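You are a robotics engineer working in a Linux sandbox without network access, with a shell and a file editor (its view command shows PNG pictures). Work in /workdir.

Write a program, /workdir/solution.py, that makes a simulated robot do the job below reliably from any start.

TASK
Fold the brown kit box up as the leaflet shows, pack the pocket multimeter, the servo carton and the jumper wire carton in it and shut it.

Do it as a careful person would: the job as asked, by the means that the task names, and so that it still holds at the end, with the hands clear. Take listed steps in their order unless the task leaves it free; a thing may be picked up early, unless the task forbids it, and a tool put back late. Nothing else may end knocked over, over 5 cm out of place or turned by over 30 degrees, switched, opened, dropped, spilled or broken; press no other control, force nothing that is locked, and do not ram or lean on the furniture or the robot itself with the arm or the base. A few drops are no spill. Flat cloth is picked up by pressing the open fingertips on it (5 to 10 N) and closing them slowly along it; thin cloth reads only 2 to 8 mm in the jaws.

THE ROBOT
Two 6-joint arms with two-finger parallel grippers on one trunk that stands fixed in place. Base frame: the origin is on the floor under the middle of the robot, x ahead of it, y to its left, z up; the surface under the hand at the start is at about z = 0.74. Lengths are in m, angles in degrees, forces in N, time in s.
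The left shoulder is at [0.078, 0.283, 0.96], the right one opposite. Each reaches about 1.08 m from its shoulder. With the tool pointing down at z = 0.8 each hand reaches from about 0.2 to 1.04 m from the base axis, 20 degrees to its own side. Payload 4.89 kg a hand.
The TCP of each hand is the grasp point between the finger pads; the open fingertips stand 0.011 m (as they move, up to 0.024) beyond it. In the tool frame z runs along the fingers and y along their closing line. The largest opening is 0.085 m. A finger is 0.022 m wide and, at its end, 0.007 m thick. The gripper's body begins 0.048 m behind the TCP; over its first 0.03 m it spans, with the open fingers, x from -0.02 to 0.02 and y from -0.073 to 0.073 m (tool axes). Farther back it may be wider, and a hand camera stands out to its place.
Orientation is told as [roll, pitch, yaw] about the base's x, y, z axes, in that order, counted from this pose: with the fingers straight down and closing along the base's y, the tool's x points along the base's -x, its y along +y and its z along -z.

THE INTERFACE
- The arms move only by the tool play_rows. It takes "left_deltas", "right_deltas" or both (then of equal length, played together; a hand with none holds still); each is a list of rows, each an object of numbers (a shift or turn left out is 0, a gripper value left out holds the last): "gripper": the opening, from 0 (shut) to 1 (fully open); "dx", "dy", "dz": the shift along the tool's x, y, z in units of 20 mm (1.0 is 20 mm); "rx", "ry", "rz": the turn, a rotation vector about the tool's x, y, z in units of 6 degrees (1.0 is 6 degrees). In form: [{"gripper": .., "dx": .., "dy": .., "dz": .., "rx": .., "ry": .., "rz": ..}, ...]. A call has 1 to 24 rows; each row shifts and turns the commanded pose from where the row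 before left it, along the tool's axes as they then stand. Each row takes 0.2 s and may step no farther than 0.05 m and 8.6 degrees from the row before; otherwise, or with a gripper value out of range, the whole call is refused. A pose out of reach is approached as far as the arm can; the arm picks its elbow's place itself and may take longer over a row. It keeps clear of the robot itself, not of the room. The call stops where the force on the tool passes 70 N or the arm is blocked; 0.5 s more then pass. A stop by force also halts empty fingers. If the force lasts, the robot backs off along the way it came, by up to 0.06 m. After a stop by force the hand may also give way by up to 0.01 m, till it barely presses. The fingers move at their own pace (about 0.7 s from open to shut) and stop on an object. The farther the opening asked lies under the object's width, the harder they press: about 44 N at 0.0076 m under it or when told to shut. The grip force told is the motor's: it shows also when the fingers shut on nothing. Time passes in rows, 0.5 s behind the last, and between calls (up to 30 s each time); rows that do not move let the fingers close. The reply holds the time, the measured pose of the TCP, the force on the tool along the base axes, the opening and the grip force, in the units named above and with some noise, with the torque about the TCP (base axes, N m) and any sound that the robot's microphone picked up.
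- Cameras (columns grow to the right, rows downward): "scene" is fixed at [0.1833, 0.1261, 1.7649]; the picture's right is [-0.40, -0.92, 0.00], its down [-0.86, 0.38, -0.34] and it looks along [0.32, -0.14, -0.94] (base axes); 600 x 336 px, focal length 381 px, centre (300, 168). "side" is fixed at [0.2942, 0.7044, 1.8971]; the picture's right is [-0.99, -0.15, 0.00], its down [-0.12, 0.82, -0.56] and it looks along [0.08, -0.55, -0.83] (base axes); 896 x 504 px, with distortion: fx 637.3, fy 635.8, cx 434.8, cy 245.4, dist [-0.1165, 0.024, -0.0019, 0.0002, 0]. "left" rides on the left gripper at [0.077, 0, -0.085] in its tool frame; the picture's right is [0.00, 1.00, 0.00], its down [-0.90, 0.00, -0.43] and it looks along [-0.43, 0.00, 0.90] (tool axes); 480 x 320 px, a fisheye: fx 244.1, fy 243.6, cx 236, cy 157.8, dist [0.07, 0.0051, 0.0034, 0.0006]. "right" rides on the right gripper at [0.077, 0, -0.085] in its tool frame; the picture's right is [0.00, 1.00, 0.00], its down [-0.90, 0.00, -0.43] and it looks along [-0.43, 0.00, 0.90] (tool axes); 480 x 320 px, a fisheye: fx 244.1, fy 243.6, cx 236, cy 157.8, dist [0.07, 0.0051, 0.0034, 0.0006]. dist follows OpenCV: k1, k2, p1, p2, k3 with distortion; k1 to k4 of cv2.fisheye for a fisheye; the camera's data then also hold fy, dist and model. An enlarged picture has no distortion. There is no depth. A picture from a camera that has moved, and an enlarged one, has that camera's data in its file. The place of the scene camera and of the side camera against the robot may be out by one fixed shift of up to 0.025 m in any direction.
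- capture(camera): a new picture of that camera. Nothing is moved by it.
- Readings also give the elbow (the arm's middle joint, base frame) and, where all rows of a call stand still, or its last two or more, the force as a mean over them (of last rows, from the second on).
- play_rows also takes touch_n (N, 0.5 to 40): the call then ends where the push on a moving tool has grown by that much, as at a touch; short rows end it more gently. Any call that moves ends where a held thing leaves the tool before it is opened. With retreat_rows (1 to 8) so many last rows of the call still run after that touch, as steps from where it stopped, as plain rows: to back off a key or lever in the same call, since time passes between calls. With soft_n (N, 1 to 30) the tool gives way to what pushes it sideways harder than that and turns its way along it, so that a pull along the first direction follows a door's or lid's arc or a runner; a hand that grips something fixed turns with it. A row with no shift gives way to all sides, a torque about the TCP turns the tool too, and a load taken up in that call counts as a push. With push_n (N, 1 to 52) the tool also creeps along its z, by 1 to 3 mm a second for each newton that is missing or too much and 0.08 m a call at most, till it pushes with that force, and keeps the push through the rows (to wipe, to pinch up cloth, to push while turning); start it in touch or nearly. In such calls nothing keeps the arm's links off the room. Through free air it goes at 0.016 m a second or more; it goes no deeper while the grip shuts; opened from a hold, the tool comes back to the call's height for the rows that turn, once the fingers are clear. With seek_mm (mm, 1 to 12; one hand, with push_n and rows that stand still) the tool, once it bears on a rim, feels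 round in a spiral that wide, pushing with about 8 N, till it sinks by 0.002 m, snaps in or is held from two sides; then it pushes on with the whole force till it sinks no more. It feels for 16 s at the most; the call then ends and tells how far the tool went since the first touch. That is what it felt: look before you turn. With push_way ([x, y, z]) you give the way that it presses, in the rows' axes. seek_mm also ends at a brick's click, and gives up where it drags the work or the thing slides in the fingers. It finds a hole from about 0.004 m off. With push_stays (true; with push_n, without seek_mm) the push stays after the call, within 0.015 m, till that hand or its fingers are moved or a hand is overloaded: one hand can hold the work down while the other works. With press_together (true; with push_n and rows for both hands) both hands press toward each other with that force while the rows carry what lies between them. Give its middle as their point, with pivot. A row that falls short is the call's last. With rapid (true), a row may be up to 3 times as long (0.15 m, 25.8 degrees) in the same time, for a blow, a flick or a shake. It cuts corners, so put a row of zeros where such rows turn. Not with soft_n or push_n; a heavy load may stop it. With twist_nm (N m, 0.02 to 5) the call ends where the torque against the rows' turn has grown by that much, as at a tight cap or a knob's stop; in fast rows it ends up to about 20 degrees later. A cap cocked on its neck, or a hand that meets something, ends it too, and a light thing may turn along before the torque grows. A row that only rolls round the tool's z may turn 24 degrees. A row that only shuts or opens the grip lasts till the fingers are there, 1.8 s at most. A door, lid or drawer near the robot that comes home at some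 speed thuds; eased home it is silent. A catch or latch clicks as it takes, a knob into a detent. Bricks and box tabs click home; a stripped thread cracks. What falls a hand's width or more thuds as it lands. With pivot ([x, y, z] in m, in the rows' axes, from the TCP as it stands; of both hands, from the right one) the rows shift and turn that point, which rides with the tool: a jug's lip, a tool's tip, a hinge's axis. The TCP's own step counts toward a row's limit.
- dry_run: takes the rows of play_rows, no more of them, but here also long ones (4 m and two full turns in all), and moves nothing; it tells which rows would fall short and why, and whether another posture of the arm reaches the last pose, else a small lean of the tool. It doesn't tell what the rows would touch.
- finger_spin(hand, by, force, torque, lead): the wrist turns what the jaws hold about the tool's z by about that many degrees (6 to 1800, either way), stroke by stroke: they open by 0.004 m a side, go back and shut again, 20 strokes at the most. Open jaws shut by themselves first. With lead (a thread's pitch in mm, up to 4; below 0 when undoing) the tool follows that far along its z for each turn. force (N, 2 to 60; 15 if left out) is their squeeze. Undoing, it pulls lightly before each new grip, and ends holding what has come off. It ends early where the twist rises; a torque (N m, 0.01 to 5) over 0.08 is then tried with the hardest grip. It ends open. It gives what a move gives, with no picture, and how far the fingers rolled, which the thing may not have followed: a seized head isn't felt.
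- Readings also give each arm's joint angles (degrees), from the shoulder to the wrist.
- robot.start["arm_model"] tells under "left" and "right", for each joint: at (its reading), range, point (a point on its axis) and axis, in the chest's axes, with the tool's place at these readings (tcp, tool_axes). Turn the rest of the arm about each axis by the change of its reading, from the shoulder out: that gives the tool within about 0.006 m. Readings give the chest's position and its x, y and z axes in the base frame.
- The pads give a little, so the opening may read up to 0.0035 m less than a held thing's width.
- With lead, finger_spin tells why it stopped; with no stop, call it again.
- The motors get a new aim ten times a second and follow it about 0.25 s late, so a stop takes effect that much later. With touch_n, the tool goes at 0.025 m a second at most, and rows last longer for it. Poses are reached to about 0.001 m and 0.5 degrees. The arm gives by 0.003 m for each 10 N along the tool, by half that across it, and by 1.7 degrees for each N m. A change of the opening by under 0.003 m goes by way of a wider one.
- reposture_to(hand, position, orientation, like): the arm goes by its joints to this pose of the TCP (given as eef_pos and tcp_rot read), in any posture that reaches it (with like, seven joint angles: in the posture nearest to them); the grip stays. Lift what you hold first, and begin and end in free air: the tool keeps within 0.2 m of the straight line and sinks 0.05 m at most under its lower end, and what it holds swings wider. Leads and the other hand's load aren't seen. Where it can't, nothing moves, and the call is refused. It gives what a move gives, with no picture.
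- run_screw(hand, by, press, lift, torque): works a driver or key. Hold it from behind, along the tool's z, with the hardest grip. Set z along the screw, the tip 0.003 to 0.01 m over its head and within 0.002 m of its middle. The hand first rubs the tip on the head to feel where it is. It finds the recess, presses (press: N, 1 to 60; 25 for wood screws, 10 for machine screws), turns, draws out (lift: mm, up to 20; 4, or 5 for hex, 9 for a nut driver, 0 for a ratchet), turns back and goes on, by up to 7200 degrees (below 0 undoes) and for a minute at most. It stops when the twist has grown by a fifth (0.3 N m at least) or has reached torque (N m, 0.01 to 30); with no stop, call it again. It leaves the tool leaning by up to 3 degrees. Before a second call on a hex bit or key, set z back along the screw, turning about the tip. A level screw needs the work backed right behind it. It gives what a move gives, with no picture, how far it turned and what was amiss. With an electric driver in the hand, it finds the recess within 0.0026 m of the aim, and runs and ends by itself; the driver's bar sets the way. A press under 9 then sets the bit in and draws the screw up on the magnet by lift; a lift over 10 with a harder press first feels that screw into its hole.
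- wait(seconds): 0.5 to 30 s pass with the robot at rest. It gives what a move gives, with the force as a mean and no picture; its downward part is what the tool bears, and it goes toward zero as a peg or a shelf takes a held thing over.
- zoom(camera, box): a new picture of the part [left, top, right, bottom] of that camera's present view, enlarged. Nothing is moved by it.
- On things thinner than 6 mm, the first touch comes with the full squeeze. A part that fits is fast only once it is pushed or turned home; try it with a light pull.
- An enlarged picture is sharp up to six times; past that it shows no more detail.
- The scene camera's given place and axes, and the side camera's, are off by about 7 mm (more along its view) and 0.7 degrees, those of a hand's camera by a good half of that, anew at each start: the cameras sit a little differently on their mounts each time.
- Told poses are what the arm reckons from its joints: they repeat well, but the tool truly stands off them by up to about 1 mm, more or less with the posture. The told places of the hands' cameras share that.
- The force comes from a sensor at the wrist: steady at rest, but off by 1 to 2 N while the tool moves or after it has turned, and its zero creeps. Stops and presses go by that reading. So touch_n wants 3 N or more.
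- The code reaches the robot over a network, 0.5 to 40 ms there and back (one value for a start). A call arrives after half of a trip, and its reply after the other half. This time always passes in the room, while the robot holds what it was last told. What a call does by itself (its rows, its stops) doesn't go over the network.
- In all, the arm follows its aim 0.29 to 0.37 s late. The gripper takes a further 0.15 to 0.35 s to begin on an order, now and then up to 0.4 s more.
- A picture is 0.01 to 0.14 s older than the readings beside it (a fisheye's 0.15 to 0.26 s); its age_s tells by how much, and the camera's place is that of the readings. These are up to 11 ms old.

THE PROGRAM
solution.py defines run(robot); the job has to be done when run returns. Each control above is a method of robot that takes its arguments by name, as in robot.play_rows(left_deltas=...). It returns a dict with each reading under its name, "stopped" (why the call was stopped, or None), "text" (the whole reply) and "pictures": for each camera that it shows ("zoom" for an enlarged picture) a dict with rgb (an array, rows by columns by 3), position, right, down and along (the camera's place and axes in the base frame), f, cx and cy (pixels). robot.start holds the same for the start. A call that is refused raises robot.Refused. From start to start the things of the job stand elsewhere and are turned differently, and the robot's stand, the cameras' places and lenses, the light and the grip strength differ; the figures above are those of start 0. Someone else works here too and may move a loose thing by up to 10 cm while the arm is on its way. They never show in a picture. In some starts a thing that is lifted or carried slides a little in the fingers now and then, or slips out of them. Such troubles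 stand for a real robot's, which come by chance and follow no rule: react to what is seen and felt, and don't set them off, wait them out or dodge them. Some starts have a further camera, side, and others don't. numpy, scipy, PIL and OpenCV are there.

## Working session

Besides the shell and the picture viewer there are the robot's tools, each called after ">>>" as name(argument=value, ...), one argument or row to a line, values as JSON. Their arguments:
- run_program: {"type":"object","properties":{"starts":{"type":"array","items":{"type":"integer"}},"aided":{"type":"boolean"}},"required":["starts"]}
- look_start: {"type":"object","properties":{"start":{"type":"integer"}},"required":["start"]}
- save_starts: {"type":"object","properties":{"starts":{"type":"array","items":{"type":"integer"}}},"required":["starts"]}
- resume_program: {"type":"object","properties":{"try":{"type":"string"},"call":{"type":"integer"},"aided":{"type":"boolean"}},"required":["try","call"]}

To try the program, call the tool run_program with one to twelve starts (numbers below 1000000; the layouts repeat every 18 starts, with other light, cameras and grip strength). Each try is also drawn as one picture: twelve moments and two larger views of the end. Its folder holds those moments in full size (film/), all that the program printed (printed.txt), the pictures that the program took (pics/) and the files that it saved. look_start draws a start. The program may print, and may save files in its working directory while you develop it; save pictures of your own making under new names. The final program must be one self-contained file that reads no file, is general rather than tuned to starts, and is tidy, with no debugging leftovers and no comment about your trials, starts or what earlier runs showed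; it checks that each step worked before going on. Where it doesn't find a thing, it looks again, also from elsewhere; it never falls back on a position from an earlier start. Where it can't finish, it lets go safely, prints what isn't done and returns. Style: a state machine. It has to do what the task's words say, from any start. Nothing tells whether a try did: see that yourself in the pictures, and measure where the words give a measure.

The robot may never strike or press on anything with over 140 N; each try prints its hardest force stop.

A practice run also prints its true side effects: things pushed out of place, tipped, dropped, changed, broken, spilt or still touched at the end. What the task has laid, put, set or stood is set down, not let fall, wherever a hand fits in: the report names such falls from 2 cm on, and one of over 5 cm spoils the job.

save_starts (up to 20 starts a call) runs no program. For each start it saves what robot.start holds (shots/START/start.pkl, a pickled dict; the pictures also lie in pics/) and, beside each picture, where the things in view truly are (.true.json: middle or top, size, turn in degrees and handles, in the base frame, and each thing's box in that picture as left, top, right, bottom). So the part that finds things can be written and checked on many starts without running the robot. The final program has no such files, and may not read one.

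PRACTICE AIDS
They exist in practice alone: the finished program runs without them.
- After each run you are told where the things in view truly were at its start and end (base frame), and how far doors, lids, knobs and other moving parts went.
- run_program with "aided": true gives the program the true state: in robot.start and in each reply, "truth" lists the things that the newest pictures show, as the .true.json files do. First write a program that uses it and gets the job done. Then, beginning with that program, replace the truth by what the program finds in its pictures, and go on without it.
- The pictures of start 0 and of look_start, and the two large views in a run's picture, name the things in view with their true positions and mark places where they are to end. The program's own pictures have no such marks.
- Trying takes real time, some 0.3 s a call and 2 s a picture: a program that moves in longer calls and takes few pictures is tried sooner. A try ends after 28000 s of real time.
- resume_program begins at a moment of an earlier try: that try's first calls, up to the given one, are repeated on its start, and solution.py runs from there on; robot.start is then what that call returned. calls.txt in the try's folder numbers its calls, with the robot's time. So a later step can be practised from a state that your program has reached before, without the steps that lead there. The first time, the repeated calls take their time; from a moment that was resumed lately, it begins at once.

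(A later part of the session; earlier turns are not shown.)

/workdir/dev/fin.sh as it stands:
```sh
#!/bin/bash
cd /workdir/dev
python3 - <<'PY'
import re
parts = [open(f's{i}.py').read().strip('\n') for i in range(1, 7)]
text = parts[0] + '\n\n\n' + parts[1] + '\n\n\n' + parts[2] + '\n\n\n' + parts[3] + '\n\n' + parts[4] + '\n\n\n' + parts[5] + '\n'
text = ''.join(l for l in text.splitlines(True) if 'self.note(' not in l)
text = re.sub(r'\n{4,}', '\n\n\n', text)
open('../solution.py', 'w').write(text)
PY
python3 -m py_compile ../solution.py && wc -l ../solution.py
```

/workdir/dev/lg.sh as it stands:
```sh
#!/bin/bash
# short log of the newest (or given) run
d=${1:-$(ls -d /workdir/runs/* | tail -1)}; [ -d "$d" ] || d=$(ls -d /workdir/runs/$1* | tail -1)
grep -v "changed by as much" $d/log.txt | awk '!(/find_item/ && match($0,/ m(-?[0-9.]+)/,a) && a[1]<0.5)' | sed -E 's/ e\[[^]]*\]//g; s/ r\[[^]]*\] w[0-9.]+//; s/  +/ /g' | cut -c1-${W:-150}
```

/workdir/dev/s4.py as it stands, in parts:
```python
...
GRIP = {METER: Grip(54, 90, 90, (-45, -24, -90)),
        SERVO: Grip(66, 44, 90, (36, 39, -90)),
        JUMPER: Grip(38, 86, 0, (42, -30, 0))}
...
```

>>> run_program(
  starts=[36,37,38,39,40,41],
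  aided=true,
)

```text
start 36: the program ran to its end; ended at 646 s after 318 calls; force stops 0; side effects: none; picture: runs/074_start36/film.png
truly, at the start (base frame, m): brown kit box middle [0.416, -0.116, 0.741], turned 162.0 degrees; pocket multimeter middle [0.303, 0.266, 0.748], turned -105.0 degrees; brown kit box inside top [0.416, -0.118, 0.743], turned 162.0 degrees; servo carton middle [0.414, 0.177, 0.75], turned 75.0 degrees; jumper wire carton middle [0.548, 0.143, 0.748], turned -132.0 degrees; wiring chart middle [0.747, 0.585, 0.915], turned -90.0 degrees; brown kit box left side middle [0.536, -0.154, 0.741], turned to 0.0 degrees (shut 90.0, open 0.0); brown kit box left back ear middle [0.504, -0.254, 0.741], turned to 0.0 degrees (shut 90.0, open 0.0); brown kit box back wall middle [0.384, -0.217, 0.741], turned to -0.0 degrees (shut 90.0, open 0.0); box leaflet middle [0.729, -0.026, 0.873], turned -87.0 degrees; brown kit box left front ear middle [0.568, -0.052, 0.741], turned to -0.0 degrees (shut 90.0, open 0.0); yellow patch plug middle [0.449, 0.328, 0.746], turned -90.0 degrees; yellow patch plug middle [0.449, 0.418, 0.746], turned -90.0 degrees; brown kit box left lid wing middle [0.463, -0.351, 0.741], turned to 0.0 degrees (shut 90.0, open 0.0); blue patch plug middle [0.449, 0.473, 0.746], turned -90.0 degrees; brown kit box front wall middle [0.448, -0.016, 0.741], turned to -0.0 degrees (shut 90.0, open 0.0)
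truly, at the end (base frame, m): brown kit box middle [0.44, -0.033, 0.741], turned 180.0 degrees; pocket multimeter middle [0.396, -0.053, 0.751], turned 180.0 degrees; brown kit box inside top [0.44, -0.034, 0.743], turned 180.0 degrees; servo carton middle [0.478, 0.009, 0.753], turned 0.0 degrees; jumper wire carton middle [0.481, -0.063, 0.751], turned 0.0 degrees; brown kit box wall top middle [0.441, 0.046, 0.79], turned to 88.6 degrees (shut 90.0, open 0.0); brown kit box right front ear middle [0.368, 0.046, 0.766], turned to 89.6 degrees (shut 90.0, open 0.0); brown kit box lid middle [0.44, -0.04, 0.791], turned to 91.9 degrees (shut 90.0, open 0.0); brown kit box right lid wing middle [0.345, -0.036, 0.772], turned to 94.7 degrees (shut 90.0, open 0.0); brown kit box lid flap middle [0.441, 0.038, 0.772], turned to 87.6 degrees (shut 90.0, open 0.0); brown kit box right side middle [0.338, -0.032, 0.766], turned to 89.2 degrees (shut 90.0, open 0.0); brown kit box inner wall middle [0.441, 0.042, 0.766], turned to 90.5 degrees (shut 90.0, open 0.0); brown kit box front wall middle [0.441, 0.049, 0.766], turned to 89.4 degrees (shut 90.0, open 0.0); brown kit box right back ear middle [0.365, -0.111, 0.766], turned to 89.4 degrees (shut 90.0, open 0.0); brown kit box left front ear middle [0.513, 0.045, 0.766], turned to 89.6 degrees (shut 90.0, open 0.0); brown kit box back wall middle [0.44, -0.115, 0.766], turned to 87.3 degrees (shut 90.0, open 0.0)
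truly, parts that move: brown kit box left side turns from 90 (shut) to 0 (open) degrees: 0 at the start, 0 to 152.6 on the way, 89.9 at the end; brown kit box left back ear turns from 90 (shut) to 0 (open) degrees: 0 at the start, -51.5 to 172 on the way, 89.4 at the end; brown kit box back wall turns from 90 (shut) to 0 (open) degrees: -0 at the start, -0.8 to 90.5 on the way, 87.3 at the end; brown kit box left front ear turns from 90 (shut) to 0 (open) degrees: -0 at the start, -51.6 to 166.1 on the way, 89.6 at the end; brown kit box left lid wing turns from 90 (shut) to 0 (open) degrees: 0 at the start, 0 to 161.2 on the way, 95.4 at the end; brown kit box front wall turns from 90 (shut) to 0 (open) degrees: -0 at the start, -0.1 to 90.5 on the way, 89.4 at the end; brown kit box lid turns from 90 (shut) to 0 (open) degrees: 0 at the start, -1.8 to 91.9 on the way, 91.9 at the end; brown kit box inner wall turns from 90 (shut) to 0 (open) degrees: 0 at the start, 0 to 108.7 on the way, 90.5 at the end
pick: a finger met something beside the pocket multimeter
The box is folded, packed and shut.

start 37: the program ran to its end; ended at 603 s after 301 calls; force stops 0; side effects: none; picture: runs/074_start37/film.png
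truly, at the start (base frame, m): brown kit box middle [0.419, -0.158, 0.741], turned -179.0 degrees; pocket multimeter middle [0.335, 0.196, 0.748], turned -55.0 degrees; brown kit box inside top [0.419, -0.159, 0.743], turned -179.0 degrees; servo carton middle [0.467, 0.133, 0.75], turned -90.0 degrees; jumper wire carton middle [0.609, 0.196, 0.748], turned -159.0 degrees; wiring chart middle [0.747, 0.535, 0.915], turned -90.0 degrees; brown kit box left back ear middle [0.547, -0.26, 0.741], turned to 0.0 degrees (shut 90.0, open 0.0); brown kit box back wall middle [0.421, -0.263, 0.741], turned to -0.0 degrees (shut 90.0, open 0.0); brown kit box left side middle [0.545, -0.155, 0.741], turned to 0.0 degrees (shut 90.0, open 0.0); brown kit box left lid wing middle [0.539, -0.364, 0.741], turned to 0.0 degrees (shut 90.0, open 0.0); brown kit box lid middle [0.423, -0.364, 0.741], turned to 0.0 degrees (shut 90.0, open 0.0); box leaflet middle [0.718, -0.078, 0.873], turned -96.0 degrees; brown kit box left front ear middle [0.543, -0.048, 0.741], turned to -0.0 degrees (shut 90.0, open 0.0); yellow patch plug middle [0.449, 0.278, 0.746], turned -90.0 degrees; yellow patch plug middle [0.449, 0.368, 0.746], turned -90.0 degrees; brown kit box front wall middle [0.417, -0.052, 0.741], turned to -0.0 degrees (shut 90.0, open 0.0)
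truly, at the end (base frame, m): brown kit box middle [0.42, -0.032, 0.741], turned 180.0 degrees; pocket multimeter middle [0.375, -0.056, 0.751], turned 0.0 degrees; brown kit box inside top [0.42, -0.033, 0.743], turned 180.0 degrees; servo carton middle [0.456, 0.008, 0.753], turned 180.0 degrees; jumper wire carton middle [0.462, -0.062, 0.751], turned 180.0 degrees; brown kit box wall top middle [0.42, 0.047, 0.79], turned to 88.4 degrees (shut 90.0, open 0.0); brown kit box right front ear middle [0.348, 0.047, 0.766], turned to 89.6 degrees (shut 90.0, open 0.0); brown kit box lid middle [0.42, -0.039, 0.79], turned to 91.9 degrees (shut 90.0, open 0.0); brown kit box right lid wing middle [0.324, -0.035, 0.772], turned to 94.8 degrees (shut 90.0, open 0.0); brown kit box lid flap middle [0.42, 0.039, 0.772], turned to 87.5 degrees (shut 90.0, open 0.0); brown kit box right side middle [0.318, -0.031, 0.766], turned to 89.9 degrees (shut 90.0, open 0.0); brown kit box inner wall middle [0.42, 0.043, 0.766], turned to 90.8 degrees (shut 90.0, open 0.0); brown kit box front wall middle [0.42, 0.05, 0.766], turned to 89.4 degrees (shut 90.0, open 0.0); brown kit box right back ear middle [0.345, -0.11, 0.765], turned to 89.4 degrees (shut 90.0, open 0.0); brown kit box left front ear middle [0.493, 0.046, 0.766], turned to 89.6 degrees (shut 90.0, open 0.0); brown kit box back wall middle [0.419, -0.114, 0.766], turned to 87.3 degrees (shut 90.0, open 0.0)
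truly, parts that move: brown kit box left back ear turns from 90 (shut) to 0 (open) degrees: 0 at the start, -60.2 to 170.8 on the way, 89.4 at the end; brown kit box back wall turns from 90 (shut) to 0 (open) degrees: -0 at the start, -0.8 to 90.5 on the way, 87.3 at the end; brown kit box left side turns from 90 (shut) to 0 (open) degrees: 0 at the start, 0 to 155.1 on the way, 89.4 at the end; brown kit box left lid wing turns from 90 (shut) to 0 (open) degrees: 0 at the start, 0 to 160.1 on the way, 94.4 at the end; brown kit box lid turns from 90 (shut) to 0 (open) degrees: 0 at the start, -1.8 to 92 on the way, 91.9 at the end; brown kit box left front ear turns from 90 (shut) to 0 (open) degrees: -0 at the start, -60.3 to 167.6 on the way, 89.6 at the end; brown kit box front wall turns from 90 (shut) to 0 (open) degrees: -0 at the start, -0.1 to 90.5 on the way, 89.4 at the end; brown kit box right back ear turns from 90 (shut) to 0 (open) degrees: 0 at the start, -57.4 to 172 on the way, 89.4 at the end
The box is folded, packed and shut.

start 38: the program ran to its end; ended at 612 s after 312 calls; force stops 0; side effects: none; picture: runs/074_start38/film.png
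truly, at the start (base frame, m): brown kit box middle [0.382, -0.068, 0.741], turned -161.0 degrees; pocket multimeter middle [0.287, 0.152, 0.748], turned 160.0 degrees; brown kit box inside top [0.383, -0.07, 0.743], turned -161.0 degrees; servo carton middle [0.41, 0.188, 0.75], turned -165.0 degrees; jumper wire carton middle [0.512, 0.15, 0.748], turned 125.0 degrees; box leaflet middle [0.695, -0.09, 0.873], turned -90.0 degrees; brown kit box left lid wing middle [0.56, -0.228, 0.741], turned to 0.0 degrees (shut 90.0, open 0.0); brown kit box left back ear middle [0.535, -0.126, 0.741], turned to 0.0 degrees (shut 90.0, open 0.0); yellow patch plug middle [0.4, 0.328, 0.746], turned -90.0 degrees; wiring chart middle [0.697, 0.585, 0.915], turned -90.0 degrees; brown kit box lid middle [0.45, -0.263, 0.741], turned to 0.0 degrees (shut 90.0, open 0.0); yellow patch plug middle [0.4, 0.418, 0.746], turned -90.0 degrees; brown kit box left side middle [0.501, -0.027, 0.741], turned to 0.0 degrees (shut 90.0, open 0.0); brown kit box lid flap middle [0.482, -0.354, 0.741], turned to 0.0 degrees (shut 90.0, open 0.0); brown kit box back wall middle [0.417, -0.168, 0.741], turned to -0.0 degrees (shut 90.0, open 0.0); blue patch plug middle [0.4, 0.473, 0.746], turned -90.0 degrees
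truly, at the end (base frame, m): brown kit box middle [0.409, -0.03, 0.741], turned 179.0 degrees; pocket multimeter middle [0.364, -0.051, 0.751], turned 179.0 degrees; brown kit box inside top [0.409, -0.032, 0.743], turned 179.0 degrees; servo carton middle [0.446, 0.011, 0.753], turned 179.0 degrees; jumper wire carton middle [0.448, -0.061, 0.751], turned 179.0 degrees; brown kit box wall top middle [0.41, 0.048, 0.79], turned to 88.0 degrees (shut 90.0, open 0.0); brown kit box right front ear middle [0.338, 0.049, 0.766], turned to 89.6 degrees (shut 90.0, open 0.0); brown kit box lid middle [0.409, -0.037, 0.791], turned to 91.9 degrees (shut 90.0, open 0.0); brown kit box right lid wing middle [0.314, -0.033, 0.772], turned to 94.1 degrees (shut 90.0, open 0.0); brown kit box lid flap middle [0.41, 0.04, 0.772], turned to 87.6 degrees (shut 90.0, open 0.0); brown kit box right side middle [0.308, -0.029, 0.766], turned to 89.8 degrees (shut 90.0, open 0.0); brown kit box inner wall middle [0.41, 0.045, 0.766], turned to 91.2 degrees (shut 90.0, open 0.0); brown kit box front wall middle [0.41, 0.052, 0.766], turned to 89.4 degrees (shut 90.0, open 0.0); brown kit box right back ear middle [0.334, -0.108, 0.766], turned to 89.4 degrees (shut 90.0, open 0.0); brown kit box left front ear middle [0.483, 0.047, 0.766], turned to 89.6 degrees (shut 90.0, open 0.0); brown kit box back wall middle [0.409, -0.113, 0.766], turned to 87.3 degrees (shut 90.0, open 0.0)
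truly, parts that move: brown kit box left lid wing turns from 90 (shut) to 0 (open) degrees: 0 at the start, 0 to 160.3 on the way, 94.8 at the end; brown kit box left back ear turns from 90 (shut) to 0 (open) degrees: 0 at the start, -53.6 to 171.5 on the way, 89.4 at the end; brown kit box lid turns from 90 (shut) to 0 (open) degrees: 0 at the start, -1.9 to 91.9 on the way, 91.9 at the end; brown kit box left side turns from 90 (shut) to 0 (open) degrees: 0 at the start, 0 to 153.2 on the way, 89.8 at the end; brown kit box lid flap turns from 90 (shut) to 0 (open) degrees: 0 at the start, 0 to 114.3 on the way, 87.6 at the end; brown kit box back wall turns from 90 (shut) to 0 (open) degrees: -0 at the start, -0.4 to 90.5 on the way, 87.3 at the end; brown kit box right lid wing turns from 90 (shut) to 0 (open) degrees: 0 at the start, 0 to 159.1 on the way, 94.1 at the end; brown kit box inner wall turns from 90 (shut) to 0 (open) degrees: 0 at the start, 0 to 109.1 on the way, 91.2 at the end
The box is folded, packed and shut.

start 39: the program ran to its end; ended at 626 s after 313 calls; force stops 0; side effects: none; picture: runs/074_start39/film.png
truly, at the start (base frame, m): brown kit box middle [0.398, -0.194, 0.741], turned 168.0 degrees; pocket multimeter middle [0.301, 0.061, 0.748], turned -98.0 degrees; brown kit box inside top [0.398, -0.196, 0.743], turned 168.0 degrees; servo carton middle [0.4, 0.117, 0.75], turned 111.0 degrees; jumper wire carton middle [0.584, 0.049, 0.748], turned 50.0 degrees; box leaflet middle [0.677, -0.257, 0.873], turned -89.0 degrees; brown kit box left back ear middle [0.5, -0.323, 0.741], turned to 0.0 degrees (shut 90.0, open 0.0); brown kit box left lid wing middle [0.468, -0.423, 0.741], turned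 to 0.0 degrees (shut 90.0, open 0.0); brown kit box left side middle [0.521, -0.22, 0.741], turned to 0.0 degrees (shut 90.0, open 0.0); brown kit box back wall middle [0.377, -0.298, 0.741], turned to -0.0 degrees (shut 90.0, open 0.0); brown kit box lid middle [0.356, -0.396, 0.741], turned to 0.0 degrees (shut 90.0, open 0.0); brown kit box left front ear middle [0.543, -0.115, 0.741], turned to -0.0 degrees (shut 90.0, open 0.0); wiring chart middle [0.697, 0.485, 0.915], turned -90.0 degrees; yellow patch plug middle [0.399, 0.228, 0.746], turned -90.0 degrees; brown kit box lid flap middle [0.336, -0.49, 0.741], turned to 0.0 degrees (shut 90.0, open 0.0); yellow patch plug middle [0.399, 0.318, 0.746], turned -90.0 degrees
truly, at the end (base frame, m): brown kit box middle [0.388, -0.1, 0.741], turned 180.0 degrees; pocket multimeter middle [0.343, -0.124, 0.751], turned 180.0 degrees; brown kit box inside top [0.388, -0.102, 0.743], turned 180.0 degrees; servo carton middle [0.424, -0.059, 0.753], turned 0.0 degrees; jumper wire carton middle [0.428, -0.131, 0.751], turned 180.0 degrees; brown kit box wall top middle [0.388, -0.022, 0.79], turned to 88.5 degrees (shut 90.0, open 0.0); brown kit box right front ear middle [0.315, -0.022, 0.766], turned to 89.6 degrees (shut 90.0, open 0.0); brown kit box lid middle [0.388, -0.107, 0.791], turned to 91.9 degrees (shut 90.0, open 0.0); brown kit box right lid wing middle [0.292, -0.104, 0.772], turned to 94.0 degrees (shut 90.0, open 0.0); brown kit box lid flap middle [0.388, -0.03, 0.772], turned to 87.6 degrees (shut 90.0, open 0.0); brown kit box right side middle [0.286, -0.1, 0.766], turned to 89.1 degrees (shut 90.0, open 0.0); brown kit box inner wall middle [0.388, -0.026, 0.766], turned to 90.6 degrees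 (shut 90.0, open 0.0); brown kit box front wall middle [0.388, -0.018, 0.766], turned to 89.4 degrees (shut 90.0, open 0.0); brown kit box right back ear middle [0.313, -0.178, 0.766], turned to 89.4 degrees (shut 90.0, open 0.0); brown kit box left front ear middle [0.46, -0.022, 0.766], turned to 89.6 degrees (shut 90.0, open 0.0); brown kit box back wall middle [0.387, -0.183, 0.766], turned to 87.3 degrees (shut 90.0, open 0.0)
truly, parts that move: brown kit box left back ear turns from 90 (shut) to 0 (open) degrees: 0 at the start, -51.6 to 167.8 on the way, 89.4 at the end; brown kit box left lid wing turns from 90 (shut) to 0 (open) degrees: 0 at the start, 0 to 159.2 on the way, 94.1 at the end; brown kit box left side turns from 90 (shut) to 0 (open) degrees: 0 at the start, 0 to 152.6 on the way, 89.9 at the end; brown kit box back wall turns from 90 (shut) to 0 (open) degrees: -0 at the start, -1.1 to 90.5 on the way, 87.3 at the end; brown kit box lid turns from 90 (shut) to 0 (open) degrees: 0 at the start, -1.8 to 91.9 on the way, 91.9 at the end; brown kit box left front ear turns from 90 (shut) to 0 (open) degrees: -0 at the start, -51.6 to 165.2 on the way, 89.6 at the end; brown kit box lid flap turns from 90 (shut) to 0 (open) degrees: 0 at the start, 0 to 112.9 on the way, 87.6 at the end; brown kit box right back ear turns from 90 (shut) to 0 (open) degrees: 0 at the start, -50.8 to 168.4 on the way, 89.4 at the end
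The box is folded, packed and shut.

start 40: the program ran to its end; ended at 631 s after 311 calls; force stops 0; side effects: none; picture: runs/074_start40/film.png
truly, at the start (base frame, m): brown kit box middle [0.415, -0.209, 0.741], turned 152.0 degrees; pocket multimeter middle [0.326, 0.06, 0.748], turned -15.0 degrees; brown kit box inside top [0.414, -0.21, 0.743], turned 152.0 degrees; servo carton middle [0.41, 0.056, 0.75], turned 103.0 degrees; jumper wire carton middle [0.572, 0.022, 0.748], turned -112.0 degrees; box leaflet middle [0.736, -0.315, 0.873], turned -88.0 degrees; brown kit box left back ear middle [0.477, -0.36, 0.741], turned to 0.0 degrees (shut 90.0, open 0.0); brown kit box left side middle [0.526, -0.267, 0.741], turned to 0.0 degrees (shut 90.0, open 0.0); brown kit box left lid wing middle [0.419, -0.448, 0.741], turned to 0.0 degrees (shut 90.0, open 0.0); brown kit box left front ear middle [0.576, -0.172, 0.741], turned to -0.0 degrees (shut 90.0, open 0.0); yellow patch plug middle [0.449, 0.178, 0.746], turned -90.0 degrees; wiring chart middle [0.747, 0.435, 0.915], turned -90.0 degrees; yellow patch plug middle [0.449, 0.268, 0.746], turned -90.0 degrees; brown kit box back wall middle [0.366, -0.302, 0.741], turned to -0.0 degrees (shut 90.0, open 0.0); blue patch plug middle [0.449, 0.323, 0.746], turned -90.0 degrees; brown kit box inner wall middle [0.49, -0.067, 0.741], turned to -0.0 degrees (shut 90.0, open 0.0)
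truly, at the end (base frame, m): brown kit box middle [0.446, -0.104, 0.741], turned 180.0 degrees; pocket multimeter middle [0.402, -0.126, 0.751], turned 0.0 degrees; brown kit box inside top [0.446, -0.105, 0.743], turned 180.0 degrees; servo carton middle [0.483, -0.06, 0.753], turned 0.0 degrees; jumper wire carton middle [0.487, -0.132, 0.751], turned 0.0 degrees; brown kit box wall top middle [0.446, -0.025, 0.79], turned to 88.5 degrees (shut 90.0, open 0.0); brown kit box right front ear middle [0.374, -0.025, 0.766], turned to 89.6 degrees (shut 90.0, open 0.0); brown kit box lid middle [0.446, -0.111, 0.79], turned to 91.9 degrees (shut 90.0, open 0.0); brown kit box right lid wing middle [0.351, -0.107, 0.772], turned to 94.9 degrees (shut 90.0, open 0.0); brown kit box lid flap middle [0.446, -0.033, 0.772], turned to 87.5 degrees (shut 90.0, open 0.0); brown kit box right side middle [0.345, -0.103, 0.766], turned to 90.0 degrees (shut 90.0, open 0.0); brown kit box inner wall middle [0.446, -0.029, 0.766], turned to 90.7 degrees (shut 90.0, open 0.0); brown kit box front wall middle [0.446, -0.022, 0.766], turned to 89.4 degrees (shut 90.0, open 0.0); brown kit box right back ear middle [0.371, -0.182, 0.765], turned to 89.4 degrees (shut 90.0, open 0.0); brown kit box left front ear middle [0.519, -0.026, 0.766], turned to 89.6 degrees (shut 90.0, open 0.0); brown kit box back wall middle [0.446, -0.186, 0.766], turned to 87.3 degrees (shut 90.0, open 0.0)
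truly, parts that move: brown kit box left back ear turns from 90 (shut) to 0 (open) degrees: 0 at the start, -46.7 to 170.6 on the way, 89.4 at the end; brown kit box left side turns from 90 (shut) to 0 (open) degrees: 0 at the start, 0 to 151.3 on the way, 89.2 at the end; brown kit box left lid wing turns from 90 (shut) to 0 (open) degrees: 0 at the start, 0 to 158.8 on the way, 93.8 at the end; brown kit box left front ear turns from 90 (shut) to 0 (open) degrees: -0 at the start, -46.7 to 166.5 on the way, 89.6 at the end; brown kit box back wall turns from 90 (shut) to 0 (open) degrees: -0 at the start, -0.8 to 90.5 on the way, 87.3 at the end; brown kit box inner wall turns from 90 (shut) to 0 (open) degrees: -0 at the start, -0 to 108.9 on the way, 90.7 at the end; brown kit box right side turns from 90 (shut) to 0 (open) degrees: 0 at the start, 0 to 154.8 on the way, 90 at the end; brown kit box right back ear turns from 90 (shut) to 0 (open) degrees: 0 at the start, -59.1 to 172 on the way, 89.4 at the end
The box is folded, packed and shut.

start 41: the program ran to its end; ended at 627 s after 308 calls; force stops 0; side effects: none; picture: runs/074_start41/film.png
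truly, at the start (base frame, m): brown kit box middle [0.377, -0.204, 0.741], turned -161.0 degrees; pocket multimeter middle [0.279, 0.069, 0.748], turned 25.0 degrees; brown kit box inside top [0.378, -0.206, 0.743], turned -161.0 degrees; servo carton middle [0.275, 0.176, 0.75], turned 152.0 degrees; jumper wire carton middle [0.49, 0.107, 0.748], turned 42.0 degrees; wiring chart middle [0.697, 0.485, 0.915], turned -90.0 degrees; brown kit box left lid wing middle [0.553, -0.365, 0.741], turned to 0.0 degrees (shut 90.0, open 0.0); brown kit box lid middle [0.443, -0.399, 0.741], turned to 0.0 degrees (shut 90.0, open 0.0); brown kit box left back ear middle [0.529, -0.264, 0.741], turned to 0.0 degrees (shut 90.0, open 0.0); brown kit box lid flap middle [0.474, -0.49, 0.741], turned to 0.0 degrees (shut 90.0, open 0.0); brown kit box back wall middle [0.411, -0.304, 0.741], turned to -0.0 degrees (shut 90.0, open 0.0); box leaflet middle [0.676, -0.122, 0.873], turned -85.0 degrees; yellow patch plug middle [0.4, 0.228, 0.746], turned -90.0 degrees; brown kit box right lid wing middle [0.335, -0.439, 0.741], turned to 0.0 degrees (shut 90.0, open 0.0); yellow patch plug middle [0.4, 0.318, 0.746], turned -90.0 degrees; brown kit box left side middle [0.496, -0.164, 0.741], turned to 0.0 degrees (shut 90.0, open 0.0)
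truly, at the end (base frame, m): brown kit box middle [0.385, -0.075, 0.741], turned -180.0 degrees; pocket multimeter middle [0.34, -0.099, 0.751], turned 0.0 degrees; brown kit box inside top [0.385, -0.077, 0.743], turned -180.0 degrees; servo carton middle [0.421, -0.035, 0.753], turned 180.0 degrees; jumper wire carton middle [0.426, -0.106, 0.751], turned 180.0 degrees; brown kit box wall top middle [0.385, 0.003, 0.79], turned to 88.4 degrees (shut 90.0, open 0.0); brown kit box right front ear middle [0.312, 0.003, 0.766], turned to 89.6 degrees (shut 90.0, open 0.0); brown kit box lid middle [0.385, -0.083, 0.79], turned to 92.0 degrees (shut 90.0, open 0.0); brown kit box right lid wing middle [0.289, -0.079, 0.772], turned to 93.0 degrees (shut 90.0, open 0.0); brown kit box lid flap middle [0.385, -0.005, 0.772], turned to 87.4 degrees (shut 90.0, open 0.0); brown kit box right side middle [0.283, -0.076, 0.766], turned to 89.9 degrees (shut 90.0, open 0.0); brown kit box inner wall middle [0.385, -0.001, 0.766], turned to 90.9 degrees (shut 90.0, open 0.0); brown kit box front wall middle [0.385, 0.006, 0.766], turned to 89.4 degrees (shut 90.0, open 0.0); brown kit box right back ear middle [0.31, -0.154, 0.766], turned to 89.4 degrees (shut 90.0, open 0.0); brown kit box left front ear middle [0.457, 0.003, 0.766], turned to 89.6 degrees (shut 90.0, open 0.0); brown kit box back wall middle [0.385, -0.158, 0.766], turned to 87.3 degrees (shut 90.0, open 0.0)
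truly, parts that move: brown kit box left lid wing turns from 90 (shut) to 0 (open) degrees: 0 at the start, 0 to 159.9 on the way, 94.4 at the end; brown kit box lid turns from 90 (shut) to 0 (open) degrees: 0 at the start, -1.7 to 92 on the way, 92 at the end; brown kit box left back ear turns from 90 (shut) to 0 (open) degrees: 0 at the start, -58.5 to 170.3 on the way, 89.4 at the end; brown kit box lid flap turns from 90 (shut) to 0 (open) degrees: 0 at the start, 0 to 113.3 on the way, 87.4 at the end; brown kit box back wall turns from 90 (shut) to 0 (open) degrees: -0 at the start, -0.4 to 90.6 on the way, 87.3 at the end; brown kit box right lid wing turns from 90 (shut) to 0 (open) degrees: 0 at the start, 0 to 157.4 on the way, 93 at the end; brown kit box left side turns from 90 (shut) to 0 (open) degrees: 0 at the start, 0 to 154.6 on the way, 89.9 at the end; brown kit box right side turns from 90 (shut) to 0 (open) degrees: 0 at the start, 0 to 152.8 on the way, 89.9 at the end
The box is folded, packed and shut.
```

```bash
cd /workdir/dev; cp final_v1.py ../solution.py; for d in ../runs/074_*; do echo $d; W=130 ./lg.sh $d | sed -n '/== pack/,$p' | grep -v "^== \(pick\|stow\|pack\)" | grep "SETBACK\|room \[\|FORCE\|NOTE\|nudge\|pressed" ; W=130 ./lg.sh $d | grep find_item | tail -3; done
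```

```text
../runs/074_start36
[228] SETBACK a finger met something beside the pocket multimeter l[-136.1 299.8 16.9] w68.4 
[312] pressed l[-0.3 68.3 53.5] w0.0 flap=88 lid=92
[297] find_item pocket [-44.7 -21.6] 180 m0.86 err [ 0.3 -0.4] z2 0.0
[297] find_item servo [38.2 41.2] -0 m0.78 err [-2.3 0.6] z2 0.0
[297] find_item jumper [ 41.3 -31. ] -0 m0.88 err [-2.3 0.7] z2 0.4
../runs/074_start37
[295] pressed l[-0.2 67.8 53.9] w0.0 flap=88 lid=92
[280] find_item pocket [-45. -24.6] -0 m0.83 err [0.8 2.1] z2 0.3
[280] find_item servo [36.4 39.8] -180 m0.79 err [ 0.8 -1.9] z2 0.1
[280] find_item jumper [ 42.7 -30.7] 180 m0.86 err [ 0.9 -1.4] z2 0.3
../runs/074_start38
[306] pressed l[ 0.5 68.5 53. ] w0.0 flap=88 lid=92
[291] find_item pocket [-45.7 -22.8] -180 m0.79 err [-0.7 -0. ] z2 0.6
[291] find_item servo [36.9 40.6] -180 m0.79 err [0.5 0.5] z2 -0.6
[291] find_item jumper [ 39.6 -30.9] -180 m0.88 err [ 0.4 -0. ] z2 -0.5
../runs/074_start39
[307] pressed l[ 0.3 68.9 53.7] w0.0 flap=88 lid=92
[292] find_item pocket [-44.7 -25.1] 180 m0.82 err [-0.1 -1.9] z2 0.3
[292] find_item servo [37.1 41. ] -0 m0.80 err [-0.8 1. ] z2 0.5
[292] find_item jumper [ 41.2 -31.3] 180 m0.87 err [ 0.8 -1.3] z2 0.2
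../runs/074_start40
[305] pressed l[-0.4 68.2 54. ] w0.0 flap=88 lid=92
[290] find_item pocket [-44.4 -24.1] -0 m0.76 err [ 0. -0.4] z2 0.7
[290] find_item servo [38.5 42.7] 1 m0.75 err [-2.3 -0.7] z2 -0.2
[290] find_item jumper [ 42.2 -29.8] -0 m0.84 err [-2.5 -0.3] z2 0.6
../runs/074_start41
[302] pressed l[ 0. 68.2 53.7] w0.0 flap=88 lid=92
[287] find_item pocket [-44.8 -24. ] 0 m0.80 err [0. 2.] z2 -0.2
[287] find_item servo [37.2 39.6] 180 m0.81 err [ 0.8 -1.2] z2 0.1
[287] find_item jumper [ 41.6 -31.3] 180 m0.84 err [ 0.4 -1.1] z2 0.0
```

```bash
cd /workdir/dev; W=150 ./lg.sh ../runs/074_start36 | sed -n '/== pack/,$p' | head -34; sed -i 's/(36, 39, -90)/(36, 36, -90)/' s4.py
```

```text
== pack call=220 t=479.9
[223] find_item pocket [-136.8 299.5] -105 m0.83 err [ 0.1 -0.7] z-0 0.2
[223] room None l[-138.5 300.1 189.6] w85.2 
== pick call=223 t=484.1
[226] find_item pocket [-136.7 299.8] -105 m0.77 err [ 0.4 -0.6] z-0 0.4
[228] SETBACK a finger met something beside the pocket multimeter l[-136.1 299.8 16.9] w68.4 
== recover call=228 t=490.2
== retrieve call=231 t=495.4
[234] l box 440,-33,0.0 m0.99 err [-0.3 -0.4] -0.0 
== pack call=234 t=499.7
[237] find_item pocket [-104.8 255.8] -102 m0.82 err [-0.5 -1.6] z-0 -0.5
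[237] find_item pocket [-104.8 255.8] -102 m0.82 err [-0.4 -1.6] z-0 -0.4
[240] find_item pocket [-105.2 256.2] -102 m0.83 err [-0.2 -1.1] z-0 -0.4
[240] room None l[-104.5 255.8 190.8] w85.2 
== pick call=240 t=511.9
[243] find_item pocket [-105.1 256.2] -101 m0.77 err [-0.2 -1.2] z-0 -0.5
== stow call=247 t=522.2
[250] l box 441,-33,-0.0 m1.00 err [-0.8 -0. ] 0.0 
[250] find_held pocket [-45.4 -25.7] -180 m0.68 err [ 0.9 -2.3] z74 -0.4
[257] l box 441,-33,-0.0 m0.96 err [-0.9 0.2] 0.0 
[257] find_item pocket [-44.6 -21.7] -180 m0.85 err [ 0.3 -0.9] z2 -0.0
== pack call=257 t=537.6
[260] find_item servo [-26.1 210. ] 75 m0.87 err [-0. 0.8] z-0 -0.2
[260] room None l[-26.6 211.1 190.4] w85.2 
== pick call=260 t=542.2
[263] find_item servo [-26.2 210.3] 76 m0.90 err [-0.3 0.7] z-0 -0.5
== stow call=267 t=551.1
[270] l box 443,-34,0.0 m0.91 err [-2.8 0.8] -0.0 
[270] find_held servo [36.7 36.9] 0 m0.87 err [-0.7 3.3] z74 -0.1
[277] l box 441,-33,-0.0 m0.99 err [-0.8 -0.1] 0.0 
[277] find_item pocket [-44.7 -21.6] 180 m0.87 err [ 0.1 -0.6] z2 0.1
[277] find_item servo [38.2 41.2] -0 m0.78 err [-2. 0.7] z2 0.1
== pack call=277 t=566.3
[280] find_item jumper [106.9 174.6] -132 m0.87 err [-1.2 -0.7] z-0 0.0
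```

```bash
cd /workdir/dev; ./fin.sh; cp ../solution.py final_v2.py; grep -n "note\|print(" ../solution.py; awk 'length>110' ../solution.py
```

```text
1617 ../solution.py
905:        nearest = min(self.footprint(item)[:, 1].min() for item in ITEMS)
941:    def footprint(self, item):
1456:                self.packed[thing] = points = self.box.local(self.footprint(thing))
1593:                print(f"{state}: {trouble}")
1600:        print("The box is folded, packed and shut.")
1613:        print("Not done: " + "; ".join(left) + ".")
```

>>> run_program(
  starts=[114,115,116,117,118,119,120,121,122,123,124,125],
)

```text
start 114: the program ran to its end; ended at 612 s after 309 calls; force stops 0; side effects: none; picture: runs/075_start114/film.png
truly, at the start (base frame, m): brown kit box middle [0.452, -0.176, 0.741], turned 165.0 degrees; pocket multimeter middle [0.334, 0.115, 0.748], turned 5.0 degrees; brown kit box inside top [0.452, -0.178, 0.743], turned 165.0 degrees; servo carton middle [0.457, 0.09, 0.75], turned -79.0 degrees; jumper wire carton middle [0.563, 0.1, 0.748], turned 11.0 degrees; box leaflet middle [0.743, -0.167, 0.873], turned -89.0 degrees; brown kit box left back ear middle [0.545, -0.311, 0.741], turned to 0.0 degrees (shut 90.0, open 0.0); wiring chart middle [0.747, 0.485, 0.915], turned -90.0 degrees; brown kit box left lid wing middle [0.508, -0.409, 0.741], turned to 0.0 degrees (shut 90.0, open 0.0); brown kit box left side middle [0.573, -0.21, 0.741], turned to 0.0 degrees (shut 90.0, open 0.0); yellow patch plug middle [0.45, 0.228, 0.746], turned -90.0 degrees; yellow patch plug middle [0.45, 0.318, 0.746], turned -90.0 degrees; brown kit box back wall middle [0.424, -0.278, 0.741], turned to -0.0 degrees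 (shut 90.0, open 0.0); blue patch plug middle [0.45, 0.373, 0.746], turned -90.0 degrees; brown kit box lid middle [0.398, -0.375, 0.741], turned to 0.0 degrees (shut 90.0, open 0.0); brown kit box left front ear middle [0.602, -0.106, 0.741], turned to -0.0 degrees (shut 90.0, open 0.0)
truly, at the end (base frame, m): brown kit box middle [0.459, -0.071, 0.741], turned 180.0 degrees; pocket multimeter middle [0.415, -0.095, 0.751], turned 0.0 degrees; brown kit box inside top [0.459, -0.073, 0.743], turned 180.0 degrees; servo carton middle [0.496, -0.035, 0.753], turned -180.0 degrees; jumper wire carton middle [0.498, -0.102, 0.751], turned 0.0 degrees; brown kit box wall top middle [0.459, 0.007, 0.79], turned to 89.5 degrees (shut 90.0, open 0.0); brown kit box right front ear middle [0.386, 0.007, 0.766], turned to 89.6 degrees (shut 90.0, open 0.0); brown kit box lid middle [0.459, -0.078, 0.79], turned to 92.0 degrees (shut 90.0, open 0.0); brown kit box right lid wing middle [0.363, -0.075, 0.772], turned to 94.8 degrees (shut 90.0, open 0.0); brown kit box lid flap middle [0.459, -0.001, 0.772], turned to 87.0 degrees (shut 90.0, open 0.0); brown kit box right side middle [0.357, -0.071, 0.766], turned to 89.2 degrees (shut 90.0, open 0.0); brown kit box inner wall middle [0.459, 0.004, 0.766], turned to 90.2 degrees (shut 90.0, open 0.0); brown kit box front wall middle [0.459, 0.011, 0.766], turned to 89.4 degrees (shut 90.0, open 0.0); brown kit box right back ear middle [0.384, -0.15, 0.766], turned to 89.4 degrees (shut 90.0, open 0.0); brown kit box left front ear middle [0.532, 0.007, 0.766], turned to 89.6 degrees (shut 90.0, open 0.0); brown kit box back wall middle [0.459, -0.154, 0.766], turned to 87.3 degrees (shut 90.0, open 0.0)
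truly, parts that move: brown kit box left back ear turns from 90 (shut) to 0 (open) degrees: 0 at the start, -49.1 to 168.7 on the way, 89.4 at the end; brown kit box left lid wing turns from 90 (shut) to 0 (open) degrees: 0 at the start, 0 to 159.1 on the way, 94 at the end; brown kit box left side turns from 90 (shut) to 0 (open) degrees: 0 at the start, 0 to 151.9 on the way, 89.2 at the end; brown kit box back wall turns from 90 (shut) to 0 (open) degrees: -0 at the start, -1.2 to 90.5 on the way, 87.3 at the end; brown kit box lid turns from 90 (shut) to 0 (open) degrees: 0 at the start, -1.8 to 92 on the way, 92 at the end; brown kit box left front ear turns from 90 (shut) to 0 (open) degrees: -0 at the start, -49.1 to 168.3 on the way, 89.6 at the end; brown kit box right back ear turns from 90 (shut) to 0 (open) degrees: 0 at the start, -57.4 to 171.4 on the way, 89.4 at the end; brown kit box right side turns from 90 (shut) to 0 (open) degrees: 0 at the start, 0 to 154.2 on the way, 89.2 at the end
The box is folded, packed and shut.

start 115: the program ran to its end; ended at 600 s after 301 calls; force stops 0; side effects: none; picture: runs/075_start115/film.png
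truly, at the start (base frame, m): brown kit box middle [0.46, -0.179, 0.741], turned 174.0 degrees; pocket multimeter middle [0.384, 0.159, 0.748], turned 139.0 degrees; brown kit box inside top [0.46, -0.181, 0.743], turned 174.0 degrees; servo carton middle [0.609, 0.143, 0.75], turned 41.0 degrees; jumper wire carton middle [0.505, 0.054, 0.748], turned -5.0 degrees; yellow patch plug middle [0.5, 0.228, 0.746], turned -90.0 degrees; brown kit box left lid wing middle [0.551, -0.4, 0.741], turned to 0.0 degrees (shut 90.0, open 0.0); brown kit box left back ear middle [0.573, -0.298, 0.741], turned to 0.0 degrees (shut 90.0, open 0.0); yellow patch plug middle [0.5, 0.318, 0.746], turned -90.0 degrees; wiring chart middle [0.797, 0.485, 0.915], turned -90.0 degrees; blue patch plug middle [0.5, 0.373, 0.746], turned -90.0 degrees; brown kit box lid middle [0.437, -0.384, 0.741], turned to 0.0 degrees (shut 90.0, open 0.0); brown kit box back wall middle [0.448, -0.284, 0.741], turned to -0.0 degrees (shut 90.0, open 0.0); brown kit box left side middle [0.585, -0.193, 0.741], turned to 0.0 degrees (shut 90.0, open 0.0); box leaflet middle [0.761, -0.156, 0.873], turned -85.0 degrees; brown kit box lid flap middle [0.426, -0.48, 0.741], turned to 0.0 degrees (shut 90.0, open 0.0)
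truly, at the end (base frame, m): brown kit box middle [0.466, -0.098, 0.741], turned 180.0 degrees; pocket multimeter middle [0.421, -0.122, 0.751], turned 179.0 degrees; brown kit box inside top [0.466, -0.1, 0.743], turned 180.0 degrees; servo carton middle [0.502, -0.062, 0.753], turned 0.0 degrees; jumper wire carton middle [0.507, -0.128, 0.751], turned 0.0 degrees; brown kit box wall top middle [0.467, -0.019, 0.79], turned to 87.8 degrees (shut 90.0, open 0.0); brown kit box right front ear middle [0.394, -0.019, 0.766], turned to 89.6 degrees (shut 90.0, open 0.0); brown kit box lid middle [0.466, -0.105, 0.791], turned to 91.8 degrees (shut 90.0, open 0.0); brown kit box right lid wing middle [0.37, -0.101, 0.772], turned to 93.1 degrees (shut 90.0, open 0.0); brown kit box lid flap middle [0.467, -0.028, 0.772], turned to 87.6 degrees (shut 90.0, open 0.0); brown kit box right side middle [0.365, -0.097, 0.766], turned to 89.1 degrees (shut 90.0, open 0.0); brown kit box inner wall middle [0.467, -0.023, 0.766], turned to 91.3 degrees (shut 90.0, open 0.0); brown kit box front wall middle [0.467, -0.016, 0.766], turned to 89.4 degrees (shut 90.0, open 0.0); brown kit box right back ear middle [0.391, -0.176, 0.766], turned to 89.4 degrees (shut 90.0, open 0.0); brown kit box left front ear middle [0.539, -0.02, 0.766], turned to 89.6 degrees (shut 90.0, open 0.0); brown kit box back wall middle [0.466, -0.181, 0.766], turned to 87.3 degrees (shut 90.0, open 0.0)
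truly, parts that move: brown kit box left lid wing turns from 90 (shut) to 0 (open) degrees: 0 at the start, 0 to 159.3 on the way, 94.1 at the end; brown kit box left back ear turns from 90 (shut) to 0 (open) degrees: 0 at the start, -50.7 to 171.9 on the way, 89.4 at the end; brown kit box lid turns from 90 (shut) to 0 (open) degrees: 0 at the start, -1.8 to 91.9 on the way, 91.8 at the end; brown kit box back wall turns from 90 (shut) to 0 (open) degrees: -0 at the start, -0.9 to 90.5 on the way, 87.3 at the end; brown kit box left side turns from 90 (shut) to 0 (open) degrees: 0 at the start, 0 to 152.4 on the way, 89.9 at the end; brown kit box lid flap turns from 90 (shut) to 0 (open) degrees: 0 at the start, 0 to 112.8 on the way, 87.6 at the end; brown kit box right back ear turns from 90 (shut) to 0 (open) degrees: 0 at the start, -51.8 to 172 on the way, 89.4 at the end; brown kit box right side turns from 90 (shut) to 0 (open) degrees: 0 at the start, 0 to 152.6 on the way, 89.1 at the end
The box is folded, packed and shut.

start 116: the program ran to its end; ended at 603 s after 301 calls; force stops 0; side effects: none; picture: runs/075_start116/film.png
truly, at the start (base frame, m): brown kit box middle [0.451, -0.09, 0.741], turned 177.0 degrees; pocket multimeter middle [0.452, 0.201, 0.748], turned 61.0 degrees; brown kit box inside top [0.451, -0.092, 0.743], turned 177.0 degrees; servo carton middle [0.714, 0.157, 0.75], turned -145.0 degrees; jumper wire carton middle [0.605, 0.152, 0.748], turned -94.0 degrees; box leaflet middle [0.779, -0.122, 0.873], turned -93.0 degrees; brown kit box left back ear middle [0.571, -0.201, 0.741], turned to 0.0 degrees (shut 90.0, open 0.0); brown kit box left lid wing middle [0.557, -0.305, 0.741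], turned to 0.0 degrees (shut 90.0, open 0.0); yellow patch plug middle [0.5, 0.278, 0.746], turned -90.0 degrees; yellow patch plug middle [0.5, 0.368, 0.746], turned -90.0 degrees; brown kit box left side middle [0.577, -0.096, 0.741], turned to 0.0 degrees (shut 90.0, open 0.0); yellow patch lead middle [0.399, 0.323, 0.743]; blue patch plug middle [0.5, 0.423, 0.746], turned -90.0 degrees; brown kit box inner wall middle [0.459, 0.07, 0.741], turned to -0.0 degrees (shut 90.0, open 0.0); brown kit box lid middle [0.441, -0.296, 0.741], turned to 0.0 degrees (shut 90.0, open 0.0); brown kit box back wall middle [0.446, -0.196, 0.741], turned to -0.0 degrees (shut 90.0, open 0.0)
truly, at the end (base frame, m): brown kit box middle [0.488, -0.029, 0.741], turned 180.0 degrees; pocket multimeter middle [0.444, -0.053, 0.751], turned 0.0 degrees; brown kit box inside top [0.488, -0.031, 0.743], turned 180.0 degrees; servo carton middle [0.526, 0.009, 0.753], turned 180.0 degrees; jumper wire carton middle [0.527, -0.059, 0.751], turned -1.0 degrees; brown kit box wall top middle [0.489, 0.05, 0.79], turned to 89.2 degrees (shut 90.0, open 0.0); brown kit box right front ear middle [0.416, 0.05, 0.766], turned to 89.6 degrees (shut 90.0, open 0.0); brown kit box lid middle [0.488, -0.036, 0.79], turned to 91.9 degrees (shut 90.0, open 0.0); brown kit box right lid wing middle [0.393, -0.033, 0.772], turned to 93.8 degrees (shut 90.0, open 0.0); brown kit box lid flap middle [0.489, 0.041, 0.772], turned to 87.5 degrees (shut 90.0, open 0.0); brown kit box right side middle [0.387, -0.029, 0.766], turned to 90.0 degrees (shut 90.0, open 0.0); brown kit box inner wall middle [0.489, 0.046, 0.766], turned to 90.0 degrees (shut 90.0, open 0.0); brown kit box front wall middle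 [0.489, 0.053, 0.766], turned to 89.4 degrees (shut 90.0, open 0.0); brown kit box right back ear middle [0.414, -0.107, 0.765], turned to 89.4 degrees (shut 90.0, open 0.0); brown kit box left front ear middle [0.561, 0.049, 0.766], turned to 89.6 degrees (shut 90.0, open 0.0); brown kit box back wall middle [0.488, -0.112, 0.766], turned to 87.3 degrees (shut 90.0, open 0.0)
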